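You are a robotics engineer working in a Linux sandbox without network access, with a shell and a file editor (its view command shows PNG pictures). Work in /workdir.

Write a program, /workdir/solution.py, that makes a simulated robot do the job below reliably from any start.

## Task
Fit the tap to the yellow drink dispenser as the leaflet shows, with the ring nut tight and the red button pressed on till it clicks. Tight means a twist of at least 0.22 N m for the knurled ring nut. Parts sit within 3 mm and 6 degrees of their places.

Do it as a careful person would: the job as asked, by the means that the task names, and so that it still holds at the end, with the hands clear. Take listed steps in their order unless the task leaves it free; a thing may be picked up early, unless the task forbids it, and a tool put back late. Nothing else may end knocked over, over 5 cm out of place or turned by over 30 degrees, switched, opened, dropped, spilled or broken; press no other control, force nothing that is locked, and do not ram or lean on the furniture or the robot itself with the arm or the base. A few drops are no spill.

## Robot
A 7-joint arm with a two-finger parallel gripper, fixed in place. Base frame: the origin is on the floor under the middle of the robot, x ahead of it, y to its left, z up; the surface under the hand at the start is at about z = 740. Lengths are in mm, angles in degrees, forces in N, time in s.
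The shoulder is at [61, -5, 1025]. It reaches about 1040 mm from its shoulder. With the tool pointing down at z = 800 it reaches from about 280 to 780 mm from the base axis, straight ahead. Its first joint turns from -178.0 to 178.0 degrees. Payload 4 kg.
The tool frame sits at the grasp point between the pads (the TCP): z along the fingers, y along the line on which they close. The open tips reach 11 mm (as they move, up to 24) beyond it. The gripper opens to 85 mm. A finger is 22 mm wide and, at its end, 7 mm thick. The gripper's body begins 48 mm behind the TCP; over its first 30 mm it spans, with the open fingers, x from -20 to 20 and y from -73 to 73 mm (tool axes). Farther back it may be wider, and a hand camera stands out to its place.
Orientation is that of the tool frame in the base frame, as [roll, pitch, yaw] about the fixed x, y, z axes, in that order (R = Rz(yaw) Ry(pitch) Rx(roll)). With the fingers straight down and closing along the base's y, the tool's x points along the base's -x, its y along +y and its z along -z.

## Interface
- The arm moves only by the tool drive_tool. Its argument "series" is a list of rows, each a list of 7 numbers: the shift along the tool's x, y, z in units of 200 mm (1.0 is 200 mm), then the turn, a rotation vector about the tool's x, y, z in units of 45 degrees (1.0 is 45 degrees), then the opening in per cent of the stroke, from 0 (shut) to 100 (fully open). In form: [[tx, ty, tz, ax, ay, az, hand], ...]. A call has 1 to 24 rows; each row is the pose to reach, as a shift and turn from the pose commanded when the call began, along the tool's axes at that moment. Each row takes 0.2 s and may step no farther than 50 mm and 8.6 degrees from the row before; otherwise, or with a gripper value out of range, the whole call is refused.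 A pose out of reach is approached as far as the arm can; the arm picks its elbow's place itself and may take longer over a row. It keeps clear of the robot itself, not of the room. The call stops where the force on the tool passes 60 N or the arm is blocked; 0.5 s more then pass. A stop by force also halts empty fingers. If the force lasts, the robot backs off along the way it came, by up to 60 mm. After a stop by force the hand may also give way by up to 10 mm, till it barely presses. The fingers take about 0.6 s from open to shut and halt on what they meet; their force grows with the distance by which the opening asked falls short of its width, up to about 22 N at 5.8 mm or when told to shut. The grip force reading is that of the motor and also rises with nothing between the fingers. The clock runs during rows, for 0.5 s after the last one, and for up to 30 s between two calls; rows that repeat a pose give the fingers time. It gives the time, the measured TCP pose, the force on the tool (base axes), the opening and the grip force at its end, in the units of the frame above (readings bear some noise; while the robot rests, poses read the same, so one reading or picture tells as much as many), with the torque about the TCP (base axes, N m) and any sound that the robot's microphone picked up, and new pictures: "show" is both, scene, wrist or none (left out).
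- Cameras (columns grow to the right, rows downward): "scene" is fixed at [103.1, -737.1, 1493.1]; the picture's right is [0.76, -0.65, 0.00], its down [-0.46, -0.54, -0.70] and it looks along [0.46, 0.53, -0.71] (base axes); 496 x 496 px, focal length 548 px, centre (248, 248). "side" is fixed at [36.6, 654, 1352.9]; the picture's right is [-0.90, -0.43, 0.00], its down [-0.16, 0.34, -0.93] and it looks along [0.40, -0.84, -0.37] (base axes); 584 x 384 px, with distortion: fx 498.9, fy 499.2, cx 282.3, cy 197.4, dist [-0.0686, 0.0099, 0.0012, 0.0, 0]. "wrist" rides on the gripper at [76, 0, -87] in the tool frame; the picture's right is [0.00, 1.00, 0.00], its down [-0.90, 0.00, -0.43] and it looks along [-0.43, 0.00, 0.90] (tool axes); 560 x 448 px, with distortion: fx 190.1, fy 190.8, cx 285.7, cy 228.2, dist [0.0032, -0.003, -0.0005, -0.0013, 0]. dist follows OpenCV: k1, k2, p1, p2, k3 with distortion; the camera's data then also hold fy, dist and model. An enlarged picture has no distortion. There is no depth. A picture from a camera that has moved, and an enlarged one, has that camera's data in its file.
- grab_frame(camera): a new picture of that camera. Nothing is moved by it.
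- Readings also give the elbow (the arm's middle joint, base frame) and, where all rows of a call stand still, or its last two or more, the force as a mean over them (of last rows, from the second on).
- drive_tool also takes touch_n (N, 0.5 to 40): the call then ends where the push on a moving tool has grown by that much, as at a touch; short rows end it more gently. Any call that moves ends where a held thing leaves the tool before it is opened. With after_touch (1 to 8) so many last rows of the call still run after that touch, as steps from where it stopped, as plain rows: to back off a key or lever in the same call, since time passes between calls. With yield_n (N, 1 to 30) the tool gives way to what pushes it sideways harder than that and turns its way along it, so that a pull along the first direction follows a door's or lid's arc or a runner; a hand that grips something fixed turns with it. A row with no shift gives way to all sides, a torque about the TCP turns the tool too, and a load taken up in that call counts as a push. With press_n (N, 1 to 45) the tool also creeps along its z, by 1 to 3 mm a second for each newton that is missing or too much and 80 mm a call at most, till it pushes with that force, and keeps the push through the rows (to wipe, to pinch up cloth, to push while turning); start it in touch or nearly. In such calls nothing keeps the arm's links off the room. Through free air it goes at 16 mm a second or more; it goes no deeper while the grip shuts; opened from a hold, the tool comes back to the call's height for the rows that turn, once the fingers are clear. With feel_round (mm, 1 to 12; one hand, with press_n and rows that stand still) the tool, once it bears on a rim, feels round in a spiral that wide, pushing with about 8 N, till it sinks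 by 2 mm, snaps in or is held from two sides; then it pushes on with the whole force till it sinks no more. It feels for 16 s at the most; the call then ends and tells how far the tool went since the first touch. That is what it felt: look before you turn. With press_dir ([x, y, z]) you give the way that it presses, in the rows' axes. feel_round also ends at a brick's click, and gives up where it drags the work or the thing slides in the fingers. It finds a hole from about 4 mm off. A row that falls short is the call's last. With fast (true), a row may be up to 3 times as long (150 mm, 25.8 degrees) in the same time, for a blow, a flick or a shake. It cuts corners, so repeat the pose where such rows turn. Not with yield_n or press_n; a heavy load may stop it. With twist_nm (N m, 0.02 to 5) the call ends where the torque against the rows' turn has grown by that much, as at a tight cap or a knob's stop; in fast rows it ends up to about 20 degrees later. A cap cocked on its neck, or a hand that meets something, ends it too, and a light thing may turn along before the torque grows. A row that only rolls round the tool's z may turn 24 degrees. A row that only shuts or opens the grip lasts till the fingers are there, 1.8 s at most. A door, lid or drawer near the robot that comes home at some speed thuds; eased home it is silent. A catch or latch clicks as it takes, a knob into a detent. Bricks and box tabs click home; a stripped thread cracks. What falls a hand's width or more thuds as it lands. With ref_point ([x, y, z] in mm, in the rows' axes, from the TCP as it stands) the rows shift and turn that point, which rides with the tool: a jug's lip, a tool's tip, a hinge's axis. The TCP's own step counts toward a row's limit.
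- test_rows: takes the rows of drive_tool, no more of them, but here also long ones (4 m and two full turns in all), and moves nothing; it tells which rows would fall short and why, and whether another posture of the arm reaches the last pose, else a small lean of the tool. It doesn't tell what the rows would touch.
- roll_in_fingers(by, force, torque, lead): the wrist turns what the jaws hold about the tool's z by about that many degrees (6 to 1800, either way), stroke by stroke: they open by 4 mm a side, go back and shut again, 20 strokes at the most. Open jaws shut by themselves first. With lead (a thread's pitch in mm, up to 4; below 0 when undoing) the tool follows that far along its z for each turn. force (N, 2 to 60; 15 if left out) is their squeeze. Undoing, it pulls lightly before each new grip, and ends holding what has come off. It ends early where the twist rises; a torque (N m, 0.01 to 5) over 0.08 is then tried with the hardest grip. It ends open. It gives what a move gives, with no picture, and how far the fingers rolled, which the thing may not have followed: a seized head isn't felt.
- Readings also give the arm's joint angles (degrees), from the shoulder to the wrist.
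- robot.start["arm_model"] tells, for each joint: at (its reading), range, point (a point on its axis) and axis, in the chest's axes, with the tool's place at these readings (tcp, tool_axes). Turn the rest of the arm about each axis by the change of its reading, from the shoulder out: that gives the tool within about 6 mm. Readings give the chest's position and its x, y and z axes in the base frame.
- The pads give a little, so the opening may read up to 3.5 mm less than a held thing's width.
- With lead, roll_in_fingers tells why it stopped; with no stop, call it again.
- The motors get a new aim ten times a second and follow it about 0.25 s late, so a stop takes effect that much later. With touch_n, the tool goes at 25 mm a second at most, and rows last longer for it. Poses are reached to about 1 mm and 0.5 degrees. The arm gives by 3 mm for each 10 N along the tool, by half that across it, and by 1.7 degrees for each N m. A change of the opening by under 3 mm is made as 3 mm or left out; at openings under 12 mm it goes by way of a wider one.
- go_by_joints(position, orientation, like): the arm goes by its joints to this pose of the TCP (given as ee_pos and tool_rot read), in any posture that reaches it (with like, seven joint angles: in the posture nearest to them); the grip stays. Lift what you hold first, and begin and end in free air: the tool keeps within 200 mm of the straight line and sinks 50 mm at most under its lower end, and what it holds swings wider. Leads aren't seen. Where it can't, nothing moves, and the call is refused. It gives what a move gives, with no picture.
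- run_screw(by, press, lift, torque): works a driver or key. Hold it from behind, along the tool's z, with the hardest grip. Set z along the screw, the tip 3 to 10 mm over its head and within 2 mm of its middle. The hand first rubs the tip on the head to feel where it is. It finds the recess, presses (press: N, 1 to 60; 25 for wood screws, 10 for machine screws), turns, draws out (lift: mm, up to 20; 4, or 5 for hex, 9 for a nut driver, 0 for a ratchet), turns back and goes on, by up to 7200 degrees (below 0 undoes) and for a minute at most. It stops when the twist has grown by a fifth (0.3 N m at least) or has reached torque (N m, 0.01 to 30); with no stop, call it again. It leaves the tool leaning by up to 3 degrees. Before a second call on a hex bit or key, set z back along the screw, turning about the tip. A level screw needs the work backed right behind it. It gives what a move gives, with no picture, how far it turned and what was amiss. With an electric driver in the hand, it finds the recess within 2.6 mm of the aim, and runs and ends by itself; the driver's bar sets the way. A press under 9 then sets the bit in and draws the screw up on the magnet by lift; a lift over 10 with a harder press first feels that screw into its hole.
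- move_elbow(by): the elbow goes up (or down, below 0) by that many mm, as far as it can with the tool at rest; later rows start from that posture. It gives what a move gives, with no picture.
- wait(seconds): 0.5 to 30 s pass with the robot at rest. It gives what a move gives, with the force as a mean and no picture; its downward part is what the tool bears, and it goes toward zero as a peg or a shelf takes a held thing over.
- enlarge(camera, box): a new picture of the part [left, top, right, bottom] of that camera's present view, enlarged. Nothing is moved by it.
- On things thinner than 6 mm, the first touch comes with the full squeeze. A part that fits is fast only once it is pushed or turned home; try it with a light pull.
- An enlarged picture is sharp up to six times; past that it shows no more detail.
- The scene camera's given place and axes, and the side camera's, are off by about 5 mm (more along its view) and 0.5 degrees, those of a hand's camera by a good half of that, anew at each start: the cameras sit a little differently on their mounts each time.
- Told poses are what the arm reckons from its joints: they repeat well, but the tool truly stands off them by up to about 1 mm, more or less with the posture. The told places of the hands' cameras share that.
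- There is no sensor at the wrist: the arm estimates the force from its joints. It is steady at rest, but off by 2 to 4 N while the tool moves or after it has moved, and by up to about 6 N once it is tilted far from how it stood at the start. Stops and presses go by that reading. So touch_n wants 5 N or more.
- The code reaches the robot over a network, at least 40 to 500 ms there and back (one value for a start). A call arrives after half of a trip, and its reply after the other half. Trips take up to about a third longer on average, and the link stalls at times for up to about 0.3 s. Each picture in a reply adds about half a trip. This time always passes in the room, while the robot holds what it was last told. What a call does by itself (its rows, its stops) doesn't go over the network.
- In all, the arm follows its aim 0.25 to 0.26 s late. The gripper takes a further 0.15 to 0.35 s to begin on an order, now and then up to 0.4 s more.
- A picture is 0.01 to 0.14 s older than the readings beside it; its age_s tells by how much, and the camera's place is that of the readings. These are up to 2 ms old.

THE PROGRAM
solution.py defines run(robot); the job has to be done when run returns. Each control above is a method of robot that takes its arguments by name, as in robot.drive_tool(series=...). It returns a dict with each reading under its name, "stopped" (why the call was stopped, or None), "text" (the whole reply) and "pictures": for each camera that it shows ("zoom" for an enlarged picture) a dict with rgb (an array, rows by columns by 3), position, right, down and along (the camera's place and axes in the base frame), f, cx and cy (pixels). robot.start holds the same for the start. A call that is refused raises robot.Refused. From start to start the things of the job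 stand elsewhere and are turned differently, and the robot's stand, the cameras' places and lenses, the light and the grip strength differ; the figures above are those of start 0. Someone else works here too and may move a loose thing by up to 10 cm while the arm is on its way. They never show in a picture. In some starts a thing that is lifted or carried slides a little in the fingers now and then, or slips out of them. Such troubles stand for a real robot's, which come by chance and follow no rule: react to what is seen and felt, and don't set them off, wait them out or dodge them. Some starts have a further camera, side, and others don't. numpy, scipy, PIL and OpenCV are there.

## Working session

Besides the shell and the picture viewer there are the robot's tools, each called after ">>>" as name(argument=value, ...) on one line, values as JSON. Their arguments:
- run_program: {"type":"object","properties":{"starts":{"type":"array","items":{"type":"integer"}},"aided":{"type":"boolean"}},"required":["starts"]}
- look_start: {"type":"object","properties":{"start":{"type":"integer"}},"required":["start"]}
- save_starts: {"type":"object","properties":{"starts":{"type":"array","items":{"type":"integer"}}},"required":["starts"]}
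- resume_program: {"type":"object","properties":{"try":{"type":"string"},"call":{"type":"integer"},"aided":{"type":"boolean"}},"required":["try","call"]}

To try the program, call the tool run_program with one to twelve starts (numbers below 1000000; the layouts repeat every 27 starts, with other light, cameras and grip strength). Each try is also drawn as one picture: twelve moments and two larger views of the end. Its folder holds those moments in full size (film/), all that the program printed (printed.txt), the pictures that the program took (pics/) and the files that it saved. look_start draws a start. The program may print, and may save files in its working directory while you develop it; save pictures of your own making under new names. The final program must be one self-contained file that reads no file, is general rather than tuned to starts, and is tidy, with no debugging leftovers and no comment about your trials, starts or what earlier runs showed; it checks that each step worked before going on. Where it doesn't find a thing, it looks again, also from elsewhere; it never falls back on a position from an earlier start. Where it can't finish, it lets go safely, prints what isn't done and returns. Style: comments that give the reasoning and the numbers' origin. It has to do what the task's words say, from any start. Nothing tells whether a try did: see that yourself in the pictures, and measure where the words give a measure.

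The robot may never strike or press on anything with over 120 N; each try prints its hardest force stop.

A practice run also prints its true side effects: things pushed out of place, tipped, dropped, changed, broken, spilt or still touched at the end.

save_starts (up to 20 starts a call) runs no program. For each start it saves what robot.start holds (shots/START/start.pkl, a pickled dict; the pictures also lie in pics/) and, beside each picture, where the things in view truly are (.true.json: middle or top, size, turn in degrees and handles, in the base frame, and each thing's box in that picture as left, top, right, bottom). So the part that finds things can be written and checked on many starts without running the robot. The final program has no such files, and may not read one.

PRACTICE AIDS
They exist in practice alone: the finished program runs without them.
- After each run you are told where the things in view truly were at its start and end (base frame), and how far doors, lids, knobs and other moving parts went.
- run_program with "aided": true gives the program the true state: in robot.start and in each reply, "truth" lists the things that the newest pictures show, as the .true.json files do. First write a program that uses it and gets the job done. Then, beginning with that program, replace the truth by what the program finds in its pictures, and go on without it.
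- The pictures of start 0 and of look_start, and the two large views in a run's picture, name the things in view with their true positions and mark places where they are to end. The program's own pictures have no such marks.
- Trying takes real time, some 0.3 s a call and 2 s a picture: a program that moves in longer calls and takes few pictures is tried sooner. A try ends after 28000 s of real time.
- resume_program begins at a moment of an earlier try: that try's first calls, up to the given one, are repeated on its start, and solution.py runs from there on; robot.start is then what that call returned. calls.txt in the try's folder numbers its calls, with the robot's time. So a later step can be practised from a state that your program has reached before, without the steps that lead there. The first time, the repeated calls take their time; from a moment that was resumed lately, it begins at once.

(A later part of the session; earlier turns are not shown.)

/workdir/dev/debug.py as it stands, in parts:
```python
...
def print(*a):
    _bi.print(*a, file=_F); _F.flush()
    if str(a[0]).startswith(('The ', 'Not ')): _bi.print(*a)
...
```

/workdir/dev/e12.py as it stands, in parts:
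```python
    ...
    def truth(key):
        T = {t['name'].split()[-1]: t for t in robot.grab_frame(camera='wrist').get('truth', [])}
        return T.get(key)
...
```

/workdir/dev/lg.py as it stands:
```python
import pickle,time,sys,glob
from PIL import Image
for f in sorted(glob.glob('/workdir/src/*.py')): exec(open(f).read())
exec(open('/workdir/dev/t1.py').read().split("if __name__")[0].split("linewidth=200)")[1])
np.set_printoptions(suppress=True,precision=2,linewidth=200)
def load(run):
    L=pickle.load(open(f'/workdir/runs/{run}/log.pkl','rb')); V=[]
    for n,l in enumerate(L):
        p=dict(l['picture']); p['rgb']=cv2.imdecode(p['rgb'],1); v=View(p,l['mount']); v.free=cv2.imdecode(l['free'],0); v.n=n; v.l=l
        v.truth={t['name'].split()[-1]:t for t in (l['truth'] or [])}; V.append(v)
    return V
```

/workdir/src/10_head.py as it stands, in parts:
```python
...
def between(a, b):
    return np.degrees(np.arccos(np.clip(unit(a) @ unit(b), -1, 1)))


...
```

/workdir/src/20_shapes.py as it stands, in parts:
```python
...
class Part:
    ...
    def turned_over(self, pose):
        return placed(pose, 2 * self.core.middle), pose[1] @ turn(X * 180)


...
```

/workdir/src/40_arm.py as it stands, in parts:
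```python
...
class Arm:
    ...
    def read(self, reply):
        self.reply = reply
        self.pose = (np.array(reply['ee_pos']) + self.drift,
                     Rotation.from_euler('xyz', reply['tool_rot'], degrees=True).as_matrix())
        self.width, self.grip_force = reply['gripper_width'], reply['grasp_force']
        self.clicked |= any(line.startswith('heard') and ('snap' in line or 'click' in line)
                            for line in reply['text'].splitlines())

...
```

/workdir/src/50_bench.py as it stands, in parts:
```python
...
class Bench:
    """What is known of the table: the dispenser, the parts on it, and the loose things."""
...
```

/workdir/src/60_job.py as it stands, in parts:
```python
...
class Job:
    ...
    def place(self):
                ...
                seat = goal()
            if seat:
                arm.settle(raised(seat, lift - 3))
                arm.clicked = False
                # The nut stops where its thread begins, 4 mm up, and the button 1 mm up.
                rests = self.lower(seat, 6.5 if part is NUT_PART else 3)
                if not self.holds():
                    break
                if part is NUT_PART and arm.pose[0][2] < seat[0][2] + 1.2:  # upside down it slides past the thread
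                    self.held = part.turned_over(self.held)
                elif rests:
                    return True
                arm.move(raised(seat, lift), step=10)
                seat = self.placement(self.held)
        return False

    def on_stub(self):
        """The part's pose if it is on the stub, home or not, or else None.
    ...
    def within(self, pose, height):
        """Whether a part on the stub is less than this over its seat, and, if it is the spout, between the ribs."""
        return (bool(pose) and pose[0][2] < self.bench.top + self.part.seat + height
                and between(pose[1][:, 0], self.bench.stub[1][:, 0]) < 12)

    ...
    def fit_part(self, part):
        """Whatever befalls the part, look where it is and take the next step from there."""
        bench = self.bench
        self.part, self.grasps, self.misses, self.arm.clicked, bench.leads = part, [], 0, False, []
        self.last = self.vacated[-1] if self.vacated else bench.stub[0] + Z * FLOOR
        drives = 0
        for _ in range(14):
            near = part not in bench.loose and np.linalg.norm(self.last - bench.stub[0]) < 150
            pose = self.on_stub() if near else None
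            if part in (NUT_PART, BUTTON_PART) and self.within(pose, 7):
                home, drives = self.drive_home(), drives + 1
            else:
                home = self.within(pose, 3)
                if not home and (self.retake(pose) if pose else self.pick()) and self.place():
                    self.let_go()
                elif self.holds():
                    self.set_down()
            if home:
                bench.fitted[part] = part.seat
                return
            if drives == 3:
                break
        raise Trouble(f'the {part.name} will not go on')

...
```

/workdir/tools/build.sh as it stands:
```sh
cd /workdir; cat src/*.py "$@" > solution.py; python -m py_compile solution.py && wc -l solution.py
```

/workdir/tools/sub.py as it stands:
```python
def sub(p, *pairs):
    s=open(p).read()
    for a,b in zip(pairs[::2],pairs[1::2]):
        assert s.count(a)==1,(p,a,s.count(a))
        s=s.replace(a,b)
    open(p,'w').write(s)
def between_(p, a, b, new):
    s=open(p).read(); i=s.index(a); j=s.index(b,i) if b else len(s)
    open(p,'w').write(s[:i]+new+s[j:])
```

>>> resume_program(try="027_start28", call=182, aided=true)

```text
start 28: the program ran to its end; ended at 516 s after 14 calls; force stops 0; side effects: tap spout is still touched; tap nut is still touched; picture: runs/028_start28/film.png
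truly, at the start (base frame, mm): drink dispenser middle [287.0, -403.0, 840.0], turned 119.0 degrees; tap seal middle [100.0, -521.0, 752.0], turned -133.0 degrees; tap spout middle [129.0, -578.0, 758.0], turned -133.0 degrees; valve stem middle [-25.0, -644.0, 760.0], turned -115.0 degrees; knurled ring nut middle [26.0, -706.0, 747.0], turned -168.0 degrees; tap button middle [167.0, -611.0, 759.0], turned 141.0 degrees; tap parts board middle [119.0, -591.0, 752.0], turned -133.0 degrees
truly, at the end (base frame, mm): drink dispenser middle [278.0, -408.0, 840.0], turned 112.0 degrees; tap seal middle [246.0, -329.0, 891.0], turned -53.0 degrees; tap spout middle [242.0, -316.0, 905.0], turned 110.0 degrees; valve stem middle [-25.0, -644.0, 760.0], turned -115.0 degrees; knurled ring nut middle [246.0, -329.0, 926.0], turned -140.0 degrees; tap button middle [174.0, -594.0, 759.0], turned 138.0 degrees; tap parts board middle [127.0, -572.0, 752.0], turned -136.0 degrees; brown mailer front wall middle [261.0, -382.0, 521.0], turned to 0.0 degrees (shut 90.0, open 0.0); brown mailer left front ear middle [344.0, -300.0, 521.0], turned to -0.0 degrees (shut 90.0, open 0.0); brown mailer right front ear middle [180.0, -465.0, 521.0], turned to -0.0 degrees (shut 90.0, open 0.0)
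truly, parts that move: brown mailer front wall turns from 90 (shut) to 0 (open) degrees: 0 at the start, 0 to 0 on the way, 0 at the end; brown mailer right front ear turns from 90 (shut) to 0 (open) degrees: -0 at the start, -0 to -0 on the way, -0 at the end; brown mailer left front ear turns from 90 (shut) to 0 (open) degrees: -0 at the start, -0 to -0 on the way, -0 at the end
down18 499.2 [245.5, -329.7, 947.3] [179.9, 0.1, 89.4] F [2.2, -1.1, 2.9] T [0.06, 0.43, 0.01] 34.8 None [] [([246.0, -329.0, 937.0], -76.0, 0)]
step 500.4 [245.8, -329.7, 946.6] [179.9, 0.1, 89.4] F [2.2, -0.8, 2.1] T [0.07, 0.56, -0.02] 34.8 None [] [([246.0, -329.0, 936.0], -76.0, 0)]
step 501.5 [245.4, -329.6, 945.5] [179.9, 0.1, 89.4] F [1.6, 0.0, 2.3] T [0.0, 0.45, -0.01] 34.8 None [] [([246.0, -329.0, 935.0], -76.0, 0)]
step 502.6 [245.6, -329.8, 944.2] [179.9, 0.1, 89.4] F [1.6, -0.1, 1.5] T [-0.12, 0.46, 0.03] 34.8 None [] [([246.0, -329.0, 933.0], -76.0, 0)]
step 503.7 [245.8, -329.9, 943.2] [179.9, 0.1, 89.4] F [1.9, -0.8, 2.0] T [0.04, 0.41, -0.03] 34.8 None [] [([246.0, -329.0, 932.0], -76.0, 0)]
step 504.8 [245.4, -329.9, 941.9] [179.9, 0.1, 89.4] F [2.4, -0.1, 1.5] T [-0.02, 0.6, -0.09] 34.8 None [] [([246.0, -329.0, 931.0], -76.0, 0)]
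step 505.9 [245.8, -329.8, 940.9] [179.9, 0.1, 89.4] F [2.2, -1.1, 1.9] T [0.12, 0.48, 0.01] 34.8 None [] [([246.0, -329.0, 930.0], -76.0, 0)]
step 507.0 [245.8, -329.8, 940.0] [179.9, 0.1, 89.4] F [1.8, -0.4, 1.5] T [-0.12, 0.47, -0.07] 34.8 None [] [([246.0, -329.0, 929.0], -76.0, 0)]
step 508.1 [245.7, -329.9, 938.9] [179.9, 0.1, 89.4] F [2.3, -0.4, 1.3] T [0.0, 0.48, -0.19] 34.8 None [] [([246.0, -329.0, 928.0], -76.0, 0)]
step 509.2 [245.7, -329.9, 937.9] [179.9, 0.1, 89.4] F [2.5, -0.4, 1.8] T [-0.02, 0.55, -0.12] 34.8 None [] [([246.0, -329.0, 927.0], -76.0, 0)]
step 510.3 [245.3, -329.4, 937.0] [180.0, 0.1, 89.3] F [2.1, 0.2, 2.3] T [0.03, 0.56, -0.12] 34.3 None [] [([245.0, -328.0, 926.0], -76.0, 0)]
rest 511.2 [245.3, -329.4, 937.0] [180.0, 0.1, 89.3] F [1.5, 0.8, 2.9] T [0.03, 0.57, -0.12] 34.3 None [] [([245.0, -328.0, 926.0], -76.0, 0)]
turn 513.6 [245.8, -330.2, 936.8] [-180.0, 0.1, 25.1] F [1.6, 0.4, 1.0] T [0.02, 0.59, 0.04] 34.8 None [] [([246.0, -330.0, 926.0], -140.0, 0)]
up8 515.4 [245.4, -330.0, 936.8] [-180.0, 0.0, 25.1] F [0.7, 0.4, 0.0] T [-0.03, 0.34, -0.01] 34.8 stopped in row 5: the force on [] [([246.0, -329.0, 926.0], -140.0, 0)]
```

```bash
cd /workdir && python - <<'EOF'
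exec(open('tools/sub.py').read())
sub('src/60_job.py', '''                if part is NUT_PART and arm.pose[0][2] < seat[0][2] + 1.2:  # upside down it slides past the thread
                    self.held = part.turned_over(self.held)
                elif rests:
                    return True
''', '''                if rests:
                    return True
''', '''        for _ in range(14):
            near = part not in bench.loose and np.linalg.norm(self.last - bench.stub[0]) < 150
            pose = self.on_stub() if near else None
''', '''        for _ in range(24):  # turning a part over takes three or four of these steps
            near = part not in bench.loose and np.linalg.norm(self.last - bench.stub[0]) < 150
            pose = self.on_stub() if near else None
            # The nut looks the same either way up, but upside down it slides past the thread instead of resting on it.
            if part is NUT_PART and not drives and self.within(pose, 2):
                pose = part.turned_over(pose)
''')
EOF
cat > dev/fliptest.py <<'EOF'

_se = Bench.search; _once = set()
def _se2(self, part, near):
    _se(self, part, near)
    if part is NUT_PART and not _once:
        _once.add(part); self.loose[part] = part.turned_over(self.loose[part]); self.upset.add(part)
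Bench.search = _se2
EOF
sh tools/build.sh dev/fliptest.py dev/debug.py
```

```text
1622 solution.py
```

>>> run_program(starts=[30,31], aided=true)

```text
start 30: the program ran to its end; ended at 2319 s after 738 calls; force stops 0; side effects: none; picture: runs/029_start30/film.png
truly, at the start (base frame, mm): drink dispenser middle [345.0, -409.0, 840.0], turned -133.0 degrees; tap seal middle [105.0, -617.0, 752.0], turned -133.0 degrees; tap spout middle [184.0, -576.0, 758.0], turned 38.0 degrees; valve stem middle [31.0, -719.0, 760.0], turned 68.0 degrees; knurled ring nut middle [87.0, -752.0, 747.0], turned 36.0 degrees; tap button middle [214.0, -641.0, 759.0], turned -135.0 degrees
truly, at the end (base frame, mm): drink dispenser middle [345.0, -410.0, 840.0], turned -133.0 degrees; tap seal middle [286.0, -471.0, 891.0], turned 85.0 degrees; tap spout middle [276.0, -483.0, 905.0], turned -133.0 degrees; valve stem middle [286.0, -472.0, 930.0], turned 106.0 degrees; knurled ring nut middle [286.0, -472.0, 922.0], turned -97.0 degrees; tap button middle [286.0, -472.0, 944.0], turned 71.0 degrees; dispenser leaflet middle [529.0, -723.0, 873.0], turned -148.0 degrees; tap parts board middle [145.0, -626.0, 752.0], turned -135.0 degrees
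truly, parts that move: brown mailer front wall turns from 90 (shut) to 0 (open) degrees: 0 at the start, 0 to 0 on the way, 0 at the end; brown mailer right front ear turns from 90 (shut) to 0 (open) degrees: -0 at the start, -0 to -0 on the way, -0 at the end; brown mailer left front ear turns from 90 (shut) to 0 (open) degrees: -0 at the start, -0 to -0 on the way, -0 at the end
The tap is fitted.
ok ok pick place! set_down pick! pick! pick! pick place! set_down ok pick place! set_down pick place! set_down ok ok
END real 1810 s, 738 calls, 212 looks

start 31: the program ran to its end; ended at 2080 s after 805 calls; force stops 0; side effects: none; picture: runs/029_start31/film.png
truly, at the start (base frame, mm): drink dispenser middle [319.0, -415.0, 840.0], turned -76.0 degrees; tap seal middle [140.0, -538.0, 752.0], turned -137.0 degrees; tap spout middle [165.0, -597.0, 758.0], turned -137.0 degrees; valve stem middle [76.0, -689.0, 760.0], turned 27.0 degrees; knurled ring nut middle [82.0, -767.0, 747.0], turned -33.0 degrees; tap button middle [224.0, -626.0, 759.0], turned -137.0 degrees
truly, at the end (base frame, mm): drink dispenser middle [319.0, -416.0, 840.0], turned -76.0 degrees; tap seal middle [340.0, -498.0, 891.0], turned 138.0 degrees; tap spout middle [343.0, -512.0, 905.0], turned -76.0 degrees; valve stem middle [339.0, -498.0, 930.0], turned -46.0 degrees; knurled ring nut middle [340.0, -498.0, 922.0], turned -1.0 degrees; tap button middle [340.0, -498.0, 944.0], turned 137.0 degrees; tap parts board middle [155.0, -610.0, 752.0], turned -136.0 degrees; dispenser leaflet middle [439.0, -754.0, 873.0], turned -147.0 degrees
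truly, parts that move: brown mailer right front ear turns from 90 (shut) to 0 (open) degrees: -0 at the start, -0 to -0 on the way, -0 at the end; brown mailer right inner wall turns from 90 (shut) to 0 (open) degrees: 0 at the start, 0 to 0 on the way, 0 at the end; brown mailer right wall top turns from 90 (shut) to 0 (open) degrees: 0 at the start, 0 to 0 on the way, 0 at the end; brown mailer right outer wall turns from 90 (shut) to 0 (open) degrees: -0 at the start, -0 to -0 on the way, -0 at the end; brown mailer front wall turns from 90 (shut) to 0 (open) degrees: 0 at the start, 0 to 0 on the way, 0 at the end; brown mailer left front ear turns from 90 (shut) to 0 (open) degrees: -0 at the start, -0 to -0 on the way, -0 at the end; brown mailer left outer wall turns from 90 (shut) to 0 (open) degrees: -0 at the start, -0 to -0 on the way, -0 at the end
The tap is fitted.
ok ok pick place! set_down pick place! set_down pick place! set_down pick place! set_down pick place! set_down pick place! set_down pick place! set_down pick place! set_down pick place! set_down pick place! set_down pick place on_stub retake place! set_down pick place! set_down pick place! set_down pick place! set_down ok ok ok
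END real 1139 s, 805 calls, 169 looks
```

```bash
cd /workdir && grep -n "fit_part\|< choose_grasp\|> set_down\|< pick\|< inspect\|< search\|heard\|retake" runs/029_start31/trace.txt | sed -n 18,130p | cut -c1-170
```

```text
210:  < fit_part None
211:  > fit_part ring nut spout #102
219:  < search None [  82.44 -767.69  753.57] axis [ 0. -0. -1.]
221:  < choose_grasp [  88.76 -765.07  765.67] polar [110.35 -32.82 -12.17] pitch 145
232:  < choose_grasp [  88.25 -765.44  765.67] polar [110.39 -32.81 -12.19] pitch 145
246:  < inspect True [ 1.28  0.23 14.29] axis [ 0.57 -0.    0.82] x [ 0.76  0.39 -0.53] n 4
248:  < pick True
252:  > set_down ring nut #121
272:  < search None [ 132.68 -543.    764.87] axis [ 0.99  0.14 -0.  ]
274:  < choose_grasp [ 136.91 -542.4   775.41] polar [90.02 10.    0.  ] pitch 100
284:  < choose_grasp [ 137.04 -542.31  775.41] polar [89.8  10.   -0.04] pitch 100
300:  < inspect True [-6.13  0.3  10.17] axis [ 0.98 -0.    0.18] x [-0.18  0.    0.98] n 4
302:  < pick True
306:  > set_down ring nut #149
326:  < search None [ 134.21 -542.1   764.87] axis [0.99 0.15 0.  ]
328:  < choose_grasp [ 142.48 -540.83  775.53] polar [-89.94  -5.    -0.01] pitch 85
338:  < choose_grasp [ 142.34 -540.95  775.53] polar [-90.26  -5.     0.02] pitch 85
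351:  < inspect True [ 7.85 -0.04 11.05] axis [-1.   -0.   -0.09] x [-0.09 -0.    1.  ] n 4
353:  < pick True
357:  > set_down ring nut #179
376:  < search None [ 132.83 -535.68  766.19] axis [0.99 0.15 0.  ]
378:  < choose_grasp [ 135.73 -535.24  776.53] polar [-89.33  15.06   0.18] pitch 105
388:  < choose_grasp [ 135.58 -535.21  776.53] polar [-89.48  15.06   0.14] pitch 105
399:  < inspect True [5.48 0.19 9.25] axis [-0.97  0.    0.26] x [ 0.26 -0.    0.97] n 4
401:  < pick True
405:  > set_down ring nut #206
424:  < search None [ 134.27 -542.53  764.87] axis [ 0.99  0.15 -0.  ]
426:  < choose_grasp [ 147.74 -540.46  774.57] polar [-90.5  -25.     0.22] pitch 65
435:  < choose_grasp [ 147.32 -540.42  774.57] polar [-90.59 -25.     0.26] pitch 65
446:  < inspect True [ 8.32 -0.09 14.79] axis [-0.91 -0.   -0.42] x [-0.42 -0.    0.91] n 4
448:  < pick True
452:  > set_down ring nut #233
471:  < search None [ 133.87 -538.82  766.51] axis [0.99 0.15 0.  ]
473:  < choose_grasp [ 133.01 -538.95  775.77] polar [90.62 30.1   0.33] pitch 120
484:  < choose_grasp [ 134.03 -538.88  775.77] polar [90.58 30.1   0.31] pitch 120
495:  < inspect True [-3.88 -1.69  8.81] axis [ 0.86 -0.    0.51] x [-0.5   0.    0.86] n 1
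497:  < pick True
501:  > set_down ring nut #260
521:  < search None [ 130.57 -527.47  766.27] axis [0.99 0.15 0.  ]
523:  < choose_grasp [ 128.54 -527.78  775.07] polar [-88.76  35.11   0.76] pitch 125
534:  < choose_grasp [ 128.36 -527.21  775.07] polar [-88.72  35.11   0.78] pitch 125
545:  < inspect True [4.01 0.22 9.33] axis [-0.82  0.    0.57] x [0.57 0.   0.82] n 4
547:  < pick True
551:  > set_down ring nut #288
570:  < search None [ 132.65 -535.12  766.99] axis [0.99 0.15 0.  ]
572:  < choose_grasp [ 127.62 -535.86  773.88] polar [91.18 50.17  1.04] pitch 140
582:  < choose_grasp [ 128.7  -535.43  773.88] polar [91.06 50.17  0.93] pitch 140
593:  < inspect True [-2.63  0.02  8.44] axis [ 0.65 -0.    0.76] x [-0.76 -0.    0.65] n 4
595:  < pick True
599:  > set_down ring nut #315
619:  < search None [ 132.65 -538.64  766.65] axis [0.99 0.15 0.  ]
621:  < choose_grasp [ 140.9  -537.36  777.32] polar [90.26 -4.93 -0.02] pitch 85
632:  < choose_grasp [ 141.63 -537.22  777.32] polar [89.95 -4.93  0.  ] pitch 85
646:  < inspect True [-7.32  0.22 11.66] axis [ 1.    0.   -0.09] x [0.09 0.   1.  ] n 4
648:  < pick True
652:  > set_down ring nut #346
672:  < search None [ 147.46 -539.23  764.87] axis [-0.99 -0.16  0.  ]
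674:  < choose_grasp [ 127.84 -542.31  771.  ] polar [91.79 54.97  1.72] pitch 35
685:  < choose_grasp [ 128.79 -541.84  771.  ] polar [91.62 54.98  1.56] pitch 35
696:  < inspect True [ 6.33  0.1  19.59] axis [-0.58  0.   -0.82] x [-0.82 -0.    0.58] n 4
698:  < pick True
702:  > set_down ring nut #374
722:  < search None [ 138.76 -538.71  747.57] axis [0. 0. 1.]
724:  < choose_grasp [ 138.76 -538.71  773.77] polar [111.68   0.    -0.  ] pitch 0
734:  < choose_grasp [ 138.8  -538.53  773.77] polar [111.68   0.    -0.  ] pitch 0
748:  < inspect True [ 0.58  0.14 26.85] axis [ 0. -0. -1.] x [0.87 0.5  0.  ] n 4
750:  < pick True
757:  < inspect True [ 0.82  0.16 27.02] axis [ 0. -0. -1.] x [0.87 0.5  0.  ] n 5
769:  < inspect True [ 0.86  0.11 27.05] axis [ 0. -0. -1.] x [0.87 0.5  0.  ] n 6
792:  > retake ring nut #423
794:  < choose_grasp [ 334.28 -501.04  940.18] polar [-89.7   30.     0.16] pitch 150
809:  < inspect True [ 0.37  0.17 13.58] axis [0.5  0.   0.87] x [ 0.23 -0.97 -0.13] n 4
811:  < retake True
815:  > set_down ring nut #432
836:  < search None [ 134.28 -547.88  764.87] axis [ 0.99  0.14 -0.  ]
838:  < choose_grasp [ 131.54 -549.95  777.57] polar [-91.73  35.01   6.93] pitch 125
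849:  < choose_grasp [ 132.82 -549.63  777.57] polar [-91.99  35.05   6.77] pitch 125
860:  < inspect True [ 4.63  0.14 11.99] axis [-0.82  0.    0.57] x [ 0.57 -0.13  0.81] n 4
862:  < pick True
866:  > set_down ring nut #461
885:  < search None [ 130.71 -538.8   766.4 ] axis [0.99 0.15 0.  ]
887:  < choose_grasp [ 145.38 -536.61  775.7 ] polar [-90.54 -29.89   0.28] pitch 60
896:  < choose_grasp [ 145.17 -537.27  775.7 ] polar [-91.02 -29.89   0.53] pitch 60
909:  < inspect True [ 8.78 -1.04 15.58] axis [-0.86 -0.   -0.51] x [-0.51 -0.    0.86] n 4
911:  < pick True
915:  > set_down ring nut #490
940:  < search None [ 148.18 -540.21  764.87] axis [-0.99 -0.15  0.  ]
942:  < choose_grasp [ 132.09 -534.7   783.83] polar [-81.88  36.13 -18.99] pitch 55
953:  < choose_grasp [ 133.4  -534.9   783.83] polar [-82.06  36.07 -19.1 ] pitch 55
965:  < inspect True [-1.25  0.1  25.22] axis [ 0.82 -0.   -0.57] x [0.53 0.39 0.76] n 4
967:  < pick True
971:  > set_down ring nut #524
992:  < search None [ 137.99 -539.4   747.57] axis [0. 0. 1.]
994:  < choose_grasp [ 137.99 -539.4   773.77] polar [-68.23   0.    -0.  ] pitch 0
1004:  < choose_grasp [ 137.88 -539.1   773.77] polar [-68.22   0.    -0.  ] pitch 0
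1018:  < inspect True [-0.33 -0.01 25.68] axis [ 0.  0. -1.] x [-0.86 -0.5  -0.  ] n 4
1020:  < pick True
1027:  < inspect True [-0.21  0.03 25.76] axis [ 0.  0. -1.] x [-0.86 -0.5  -0.  ] n 5
1039:  < inspect True [-0.22  0.19 25.74] axis [ 0.  0. -1.] x [-0.86 -0.5  -0.  ] n 6
1212:  < fit_part None
1213:  > fit_part valve stem ring nut #694
1221:  < search None [  76.   -689.42  739.57] axis [0. 0. 1.]
1223:  < choose_grasp [  76.   -689.42  795.97] polar [88.67  0.   -0.  ] pitch 0
1232:  < choose_grasp [  76.21 -689.54  795.97] polar [88.65  0.   -0.  ] pitch 0
1249:  < inspect True [ 0.05  0.32 56.4 ] axis [-0.01  0.   -1.  ] x [ 1.    0.01 -0.01] n 4
1251:  < pick True
1263:  < inspect True [ 0.08  0.39 56.53] axis [-0.02  0.   -1.  ] x [ 1.    0.01 -0.02] n 5
1279:  < inspect True [13.16  0.63 56.94] axis [ 0.28  0.   -0.96] x [0.96 0.01 0.28] n 1
1299:  < inspect True [-1.97  0.19 57.28] axis [ 0.02  0.   -1.  ] x [1.   0.01 0.02] n 1
1316:  < inspect True [10.54  1.22 56.59] axis [ 0.31  0.   -0.95] x [0.95 0.01 0.31] n 1
1336:  < inspect True [-5.99  0.16 56.67] axis [ 0.13  0.   -0.99] x [0.99 0.01 0.13] n 1
1345:  < inspect True [-5.84  0.22 56.72] axis [ 0.13  0.   -0.99] x [0.99 0.01 0.13] n 2
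1369:  < fit_part None
```

```bash
cd /workdir && grep -n "fit_part\|< choose_grasp\|> set_down\|< pick\|< inspect\|< search\|heard\|retake\|< confirm" runs/029_start30/trace.txt | sed -n 20,130p | cut -c1-200
```

```text
222:  < fit_part None
223:  > fit_part ring nut spout #112
231:  < confirm True [  86.24 -752.97  740.64] axis [0. 0. 1.]
232:  < search None [  86.24 -752.97  754.64] axis [ 0. -0. -1.]
234:  < choose_grasp [  79.63 -751.2   766.74] polar [-106.49   33.56   -9.93] pitch 145
247:  < choose_grasp [  79.65 -750.62  766.74] polar [-106.49   33.56   -9.94] pitch 145
259:  < inspect True [ 2.3   0.14 14.6 ] axis [ 0.57 -0.    0.82] x [-0.79  0.26  0.55] n 4
261:  < pick True
265:  > set_down ring nut #130
285:  < confirm True [  98.49 -619.19  765.94] axis [1.   0.06 0.  ]
286:  < search None [  98.49 -619.19  765.94] axis [1.   0.06 0.  ]
288:  < choose_grasp [ 113.31 -618.27  775.2 ] polar [ 88.63 -29.99   0.72] pitch 60
299:  < pick False
310:  < confirm True [  98.32 -618.85  765.94] axis [1.   0.06 0.  ]
311:  < search None [  98.32 -618.85  765.94] axis [1.   0.06 0.  ]
313:  < choose_grasp [ 113.14 -617.9   775.2 ] polar [ 88.76 -29.99   0.65] pitch 60
324:  < pick False
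335:  < confirm True [  98.37 -619.12  765.94] axis [1.   0.06 0.  ]
336:  < search None [  98.37 -619.12  765.94] axis [1.   0.06 0.  ]
338:  < choose_grasp [ 113.19 -618.2   775.2 ] polar [ 88.64 -29.99   0.71] pitch 60
348:  < pick False
364:  < confirm False
371:  < confirm False
382:  < confirm False
392:  < confirm False
400:  < confirm False
407:  < confirm False
415:  < confirm False
423:  < confirm False
430:  < confirm False
441:  < confirm False
448:  < confirm False
455:  < confirm False
465:  < confirm False
474:  < confirm False
481:  < confirm False
489:  < confirm False
496:  < confirm False
503:  < confirm False
514:  < confirm False
521:  < confirm False
530:  < confirm False
538:  < confirm False
545:  < confirm False
552:  < confirm False
561:  < confirm True [ 112.36 -618.5   765.94] axis [-1.   -0.06  0.  ]
562:  < search None [ 112.36 -618.5   765.94] axis [-1.   -0.06  0.  ]
564:  < choose_grasp [  96.35 -619.42  774.74] polar [-90.05  35.    -0.03] pitch 55
575:  < choose_grasp [  97.56 -618.54  774.74] polar [-89.68  35.     0.19] pitch 55
594:  < inspect True [-8.13  0.13 16.13] axis [ 0.82  0.   -0.57] x [0.58 0.01 0.82] n 4
596:  < pick True
600:  > set_down ring nut #390
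620:  < confirm True [ 171.99 -587.32  748.64] axis [0. 0. 1.]
621:  < search None [ 171.99 -587.32  748.64] axis [0. 0. 1.]
623:  < choose_grasp [ 171.99 -587.32  774.84] polar [86.71  0.   -0.  ] pitch 0
634:  < choose_grasp [ 172.27 -586.71  774.84] polar [86.67  0.   -0.  ] pitch 0
648:  < inspect True [ 0.15  0.12 26.39] axis [-0.    0.01 -1.  ] x [ 0.99  0.13 -0.  ] n 4
650:  < pick True
658:  < inspect True [ 0.55  0.12 26.63] axis [-0.    0.01 -1.  ] x [ 0.99  0.13 -0.  ] n 5
667:  < inspect True [ 0.59  0.07 26.61] axis [-0.    0.01 -1.  ] x [ 0.99  0.13 -0.  ] n 6
837:  < fit_part None
838:  > fit_part valve stem ring nut #555
845:  < confirm True [  29.69 -719.44  740.64] axis [0. 0. 1.]
846:  < search None [  29.69 -719.44  740.64] axis [0. 0. 1.]
848:  < choose_grasp [  31.37 -719.22  797.9 ] polar [99.79 -4.93 -0.85] pitch 5
857:  < choose_grasp [  32.13 -719.16  797.9 ] polar [99.73 -4.93 -0.84] pitch 5
876:  < inspect True [ 0.56 -0.63 55.75] axis [ 0.04  0.   -1.  ] x [0.99 0.12 0.04] n 1
878:  < pick True
891:  < inspect True [-1.57 -0.66 52.66] axis [ 0.17  0.   -0.99] x [0.98 0.12 0.17] n 1
905:  < inspect True [ 5.62 -1.17 52.95] axis [ 0.44  0.   -0.9 ] x [0.89 0.12 0.43] n 1
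926:  < inspect True [-2.14 -0.05 54.55] axis [ 0.15  0.   -0.99] x [0.98 0.12 0.15] n 1
943:  < inspect True [-3.78 -0.09 51.18] axis [ 0.25  0.   -0.97] x [0.96 0.12 0.25] n 1
966:  < inspect False
969:  > set_down valve stem #612
989:  < confirm True [ 206.31 -575.72  751.2 ] axis [-0.97 -0.22  0.1 ]
990:  < search None [ 206.31 -575.72  751.2 ] axis [-0.97 -0.22  0.1 ]
992:  < choose_grasp [ 161.74 -585.78  772.76] polar [92.88 43.94  2.21] pitch 40
1002:  < choose_grasp [ 161.5  -585.38  772.76] polar [93.08 43.93  2.36] pitch 40
1021:  < inspect True [17.82  0.27 47.97] axis [-0.64 -0.   -0.77] x [-0.77 -0.    0.64] n 4
1023:  < pick True
1027:  > set_down valve stem #644
1046:  < confirm True [ 171.61 -585.8   748.64] axis [0. 0. 1.]
1047:  < search None [ 171.61 -585.8   748.64] axis [0. 0. 1.]
1049:  < choose_grasp [ 171.61 -585.8   805.04] polar [86.72  0.   -0.  ] pitch 0
1060:  < choose_grasp [ 171.57 -585.27  805.04] polar [86.71  0.   -0.  ] pitch 0
1071:  < inspect True [ 0.05  0.1  56.73] axis [-0.  0. -1.] x [ 0.99  0.13 -0.  ] n 4
1073:  < pick True
1081:  < inspect True [ 0.26 -0.   57.14] axis [-0.01  0.   -1.  ] x [ 0.99  0.13 -0.01] n 5
1093:  < inspect True [ 0.15 -0.02 57.25] axis [-0.01  0.   -1.  ] x [ 0.99  0.13 -0.01] n 6
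1117:  < fit_part None
1118:  > fit_part button valve stem #690
1125:  < confirm True [ 214.15 -642.11  748.64] axis [0. 0. 1.]
1126:  < search None [ 214.15 -642.11  748.64] axis [0. 0. 1.]
1128:  < choose_grasp [ 214.15 -642.11  780.64] polar [91.51  0.   -0.  ] pitch 0
1138:  < choose_grasp [ 214.05 -641.42  780.64] polar [91.5  0.  -0. ] pitch 0
1150:  < inspect True [ 0.7  -0.   32.77] axis [ 0.  0. -1.] x [0.97 0.26 0.  ] n 4
1152:  < pick True
1160:  < inspect True [ 1.02  0.07 33.03] axis [ 0.  0. -1.] x [0.97 0.26 0.  ] n 5
1172:  < inspect True [ 0.97 -0.01 33.02] axis [ 0.  0. -1.] x [0.97 0.26 0.  ] n 6
1200:      #731 drive 20 2309.9 [286.5, -471.5, 979.4] [179.9, 0.0, -138.5] F [0.2, 1.0, 1.5] Tz 0.14 w 0.0 25.6 j7 -87.0 heard: snap stopped in row 13: the force on the tool changed by as much as was
1218:  < fit_part None
```

```bash
cd /workdir && sed -n 1251,1369p runs/029_start31/trace.txt | grep -v "^    fit" | cut -c1-190; python - <<'EOF'
exec(open('/workdir/dev/lg.py').read())
for run in ('029_start31','029_start30'):
  V=load(run)
  for v in V:
    if v.l['part']=='valve stem' and 'stem' in v.truth and v.l['width']<20:
        t=v.truth['stem']; print('  ',v.n,t['centre'],t['tilt'],'tool tilt %.1f'%between(v.l['pose'][1][:,2],-Z),v.l['pose'][0])
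EOF
```

```text
  < pick True
  > place valve stem #710
      #711 drive 16 1912.8 [323.1, -438.0, 1008.2] [-179.8, 0.9, -75.4] F [1.7, -0.4, 2.5] Tz 0.16 w 14.9 21.8 j7 -4.7
  > inspect valve stem #711
  < inspect True [ 0.08  0.39 56.53] axis [-0.02  0.   -1.  ] x [ 1.    0.01 -0.02] n 5
  > measure_stub  #713
  < measure_stub True [ 339.65 -499.06  939.57] -76.0 
      #714 drive 3 1917.2 [339.5, -498.6, 1002.3] [-179.8, 0.9, -75.4] F [0.0, 0.7, 1.6] Tz -0.09 w 14.9 22.0 j7 -3.6
      #715 drive 2 1918.5 [339.5, -498.4, 1002.4] [-179.8, 0.9, -75.4] F [-0.1, 0.8, 1.6] Tz -0.09 w 14.9 21.3 j7 -3.6
      #716 drive 2 1919.7 [339.5, -499.4, 1002.3] [179.7, 1.0, -75.9] F [0.2, 0.1, 1.4] Tz -0.07 w 14.9 21.3 j7 -4.3
  > inspect valve stem #716
  < inspect True [13.16  0.63 56.94] axis [ 0.28  0.   -0.96] x [0.96 0.01 0.28] n 1
      #718 drive 4 1923.2 [332.5, -470.4, 993.7] [179.9, -16.1, -75.5] F [1.5, -1.0, 0.2] Tz 0.06 w 14.9 22.1 j7 -7.0
      #719 drive 13 1925.5 [332.6, -470.5, 982.9] [-180.0, -16.2, -75.5] F [2.0, 0.2, 1.2] Tz -0.02 w 14.9 22.2 j7 -6.7 stopped in row 7: the force on the tool changed by as much as was aske
      #720 drive 2 1926.8 [332.6, -470.7, 982.9] [-180.0, -16.2, -75.5] F [2.1, 0.2, 1.0] Tz -0.03 w 14.9 22.4 j7 -6.7
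      #721 drive 9 1928.4 [332.8, -470.8, 982.9] [-180.0, -16.2, -75.5] F [2.1, 1.7, 1.0] Tz -0.04 w 14.9 21.8 j7 -6.7 stopped in row 4: the force on the tool changed by as much as was asked
      #722 drive 2 1929.7 [332.8, -470.9, 982.9] [-180.0, -16.2, -75.5] F [2.2, 1.6, 0.6] Tz -0.04 w 14.9 21.8 j7 -6.7
      #723 drive 9 1931.4 [332.5, -471.3, 982.7] [-179.8, -16.6, -75.9] F [1.3, 0.4, 1.9] Tz -0.01 w 14.9 22.1 j7 -7.0 stopped in row 4: the force on the tool changed by as much as was asked
      #724 drive 2 1932.7 [332.8, -471.4, 982.8] [-179.8, -16.6, -75.9] F [1.5, 0.1, 1.9] Tz -0.01 w 14.9 22.0 j7 -7.0
      #725 drive 2 1933.9 [332.8, -471.4, 982.8] [-179.8, -16.6, -75.9] F [1.5, -0.1, 1.7] Tz -0.01 w 14.9 22.5 j7 -7.0
      #726 drive 3 1935.4 [333.6, -470.3, 997.1] [179.9, -16.0, -75.8] F [0.5, 1.2, -0.4] Tz 0.13 w 14.9 21.8 j7 -7.7
      #727 drive 5 1937.3 [317.8, -410.0, 1003.4] [179.9, -16.0, -75.8] F [-0.6, 0.3, -0.3] Tz 0.04 w 14.9 21.4 j7 -13.3
  > inspect valve stem #727
  < inspect True [-1.97  0.19 57.28] axis [ 0.02  0.   -1.  ] x [1.   0.01 0.02] n 1
  > measure_stub  #729
  < measure_stub True [ 339.67 -499.14  939.57] -76.0 
      #730 drive 4 1941.9 [340.1, -498.8, 1002.3] [179.6, -0.9, -75.6] F [0.5, 0.2, 0.1] Tz 0.11 w 14.9 21.4 j7 -4.0
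      #731 drive 2 1943.2 [340.0, -499.0, 1002.4] [-179.8, -0.5, -75.6] F [0.2, -0.1, 0.7] Tz 0.14 w 14.9 21.0 j7 -3.6
      #732 drive 2 1944.5 [339.9, -499.5, 1003.7] [-179.9, -1.0, -75.6] F [-0.7, 0.6, 0.9] Tz 0.04 w 14.9 21.6 j7 -3.7
      #733 drive 2 1945.7 [339.8, -499.1, 1002.3] [-180.0, -1.0, -75.6] F [-0.7, 0.9, 1.2] Tz 0.17 w 14.9 21.5 j7 -3.7
  > inspect valve stem #733
  < inspect True [10.54  1.22 56.59] axis [ 0.31  0.   -0.95] x [0.95 0.01 0.31] n 1
      #735 drive 4 1949.5 [333.5, -471.3, 993.6] [179.8, -18.0, -76.0] F [1.3, 0.8, 0.3] Tz 0.32 w 14.9 20.9 j7 -8.1
      #736 drive 13 1951.7 [333.9, -471.5, 982.6] [179.9, -18.1, -75.9] F [0.2, -0.2, 1.9] Tz 0.07 w 14.9 22.0 j7 -7.7 stopped in row 7: the force on the tool changed by as much as was asked
      #737 drive 2 1953.0 [333.9, -471.6, 982.6] [179.9, -18.2, -75.9] F [0.3, -0.5, 1.6] Tz 0.07 w 14.9 21.7 j7 -7.7
      #738 drive 9 1954.7 [333.9, -472.2, 982.6] [-179.8, -18.1, -76.0] F [-0.1, 1.0, 1.2] Tz 0.11 w 14.9 21.8 j7 -7.3 stopped in row 4: the force on the tool changed by as much as was asked
      #739 drive 2 1955.9 [332.7, -471.2, 982.5] [-180.0, -17.8, -76.0] F [0.7, 0.0, 0.5] Tz 0.07 w 14.9 22.0 j7 -7.4
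      #740 drive 9 1957.6 [333.5, -471.3, 982.3] [-180.0, -17.8, -75.9] F [-0.1, 0.7, 1.3] Tz 0.11 w 14.9 21.9 j7 -7.4 stopped in row 4: the force on the tool changed by as much as was asked
      #741 drive 2 1958.9 [333.4, -471.2, 982.2] [-180.0, -17.8, -75.9] F [-0.1, 0.8, 1.3] Tz 0.11 w 14.9 21.8 j7 -7.4
      #742 drive 2 1960.1 [333.4, -471.2, 982.2] [-180.0, -17.8, -75.9] F [-0.2, 0.8, 1.3] Tz 0.11 w 14.9 21.9 j7 -7.4
      #743 drive 3 1961.6 [332.9, -470.8, 996.4] [-179.9, -17.8, -75.5] F [2.6, 0.3, 1.4] Tz -0.02 w 14.9 22.3 j7 -7.2
      #744 drive 5 1963.5 [317.8, -411.0, 1001.9] [-179.9, -17.8, -75.4] F [0.1, 0.5, 3.3] Tz 0.12 w 14.9 21.9 j7 -13.3
  > inspect valve stem #744
  < inspect True [-5.99  0.16 56.67] axis [ 0.13  0.   -0.99] x [0.99 0.01 0.13] n 1
  > measure_stub  #746
  < measure_stub True [ 339.31 -497.56  939.57] -76.0 
      #747 drive 3 1968.0 [338.3, -495.6, 1001.5] [-179.9, -7.2, -75.4] F [0.2, 1.8, 2.5] Tz 0.22 w 14.9 22.1 j7 -3.5
  > inspect valve stem #747
  < inspect True [-5.84  0.22 56.72] axis [ 0.13  0.   -0.99] x [0.99 0.01 0.13] n 2
      #749 drive 2 1970.5 [338.7, -495.5, 998.9] [-179.9, -7.3, -75.4] F [0.3, 1.1, 2.5] Tz 0.12 w 14.9 21.8 j7 -3.5
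      #750 drive 13 1973.9 [337.9, -495.8, 964.3] [179.9, -7.8, -75.9] F [-0.2, -1.0, 3.6] Tz 0.06 w 14.9 21.7 j7 -3.3
      #751 drive 2 1975.2 [337.9, -495.8, 964.5] [179.9, -7.8, -75.9] F [-0.4, -0.8, 3.6] Tz 0.07 w 14.9 21.9 j7 -3.3
  < place True
      #752 drive 2 1976.7 [337.9, -495.8, 964.5] [179.9, -7.8, -75.9] F [-0.3, -0.7, 3.8] Tz 0.06 w 22.9 0.1 j7 -3.3
      #753 drive 5 1978.7 [338.4, -495.5, 1005.0] [179.9, -7.8, -75.9] F [0.7, 0.6, 0.6] Tz 0.09 w 22.9 0.0 j7 -4.3
  > on_stub valve stem #753
      #754 drive 4 1980.3 [338.4, -497.3, 993.7] [179.9, 0.0, -75.9] F [2.7, 1.8, 2.2] Tz 0.23 w 22.9 0.1 j7 -3.7
      #755 drive 2 1982.2 [338.4, -497.3, 994.1] [179.9, -0.1, -75.9] F [2.8, 1.8, 2.2] Tz 0.23 w 70.4 0.0 j7 -3.7
      #757 drive 3 1984.1 [320.7, -428.1, 993.7] [179.9, -0.1, -75.9] F [1.2, -0.3, -0.1] Tz -0.06 w 70.4 0.1 j7 -5.2
  > measure_stub  #758
  < measure_stub True [ 339.66 -498.86  939.57] -76.0 
  < on_stub [-0.79  0.32 -0.42] 0.0
  < fit_part None
   145 [75.0, -689.0, 813.0] 1 tool tilt 0.1 [  76.15 -689.6   848.43]
   146 [323.0, -437.0, 973.0] 2 tool tilt 0.9 [ 323.59 -438.56 1008.01]
   147 [323.0, -437.0, 973.0] 1 tool tilt 0.9 [ 323.59 -438.56 1008.11]
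   148 [339.0, -498.0, 967.0] 1 tool tilt 1.0 [ 339.88 -499.94 1002.04]
   149 [320.0, -418.0, 969.0] 13 tool tilt 16.0 [ 318.21 -410.76 1003.42]
   150 [320.0, -418.0, 970.0] 13 tool tilt 16.0 [ 318.21 -410.76 1003.42]
   151 [340.0, -499.0, 967.0] 3 tool tilt 1.0 [ 340.48 -499.97 1002.09]
   152 [320.0, -419.0, 968.0] 10 tool tilt 17.8 [ 318.51 -411.67 1002.23]
   153 [320.0, -419.0, 968.0] 10 tool tilt 17.8 [ 318.51 -411.67 1002.23]
   154 [339.0, -497.0, 968.0] 1 tool tilt 7.2 [ 338.99 -495.85 1002.26]
   175 [31.0, -720.0, 813.0] 1 tool tilt 5.0 [  32.07 -719.42  851.19]
   176 [330.0, -430.0, 970.0] 7 tool tilt 2.7 [ 333.23 -427.08 1007.82]
   177 [330.0, -430.0, 970.0] 7 tool tilt 2.7 [ 333.23 -427.08 1007.92]
   178 [286.0, -473.0, 961.0] 15 tool tilt 9.8 [ 291.38 -466.84  998.03]
   179 [326.0, -415.0, 966.0] 37 tool tilt 26.0 [ 338.35 -399.03  997.99]
   180 [326.0, -415.0, 966.0] 37 tool tilt 26.0 [ 338.35 -399.03  997.89]
   181 [284.0, -475.0, 965.0] 20 tool tilt 8.9 [ 290.01 -467.2  1000.89]
   182 [325.0, -434.0, 972.0] 46 tool tilt 14.1 [ 337.75 -421.57 1003.61]
   188 [187.0, -579.0, 807.0] 84 tool tilt 44.1 [ 161.45 -585.1   825.83]
   194 [172.0, -585.0, 821.0] 0 tool tilt 0.1 [ 171.35 -585.04  858.  ]
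   195 [329.0, -429.0, 973.0] 0 tool tilt 0.3 [ 329.73 -428.92 1009.2 ]
   196 [329.0, -429.0, 973.0] 0 tool tilt 0.3 [ 329.73 -428.92 1009.3 ]
   197 [286.0, -472.0, 967.0] 0 tool tilt 0.4 [ 286.3  -471.59 1004.03]
```

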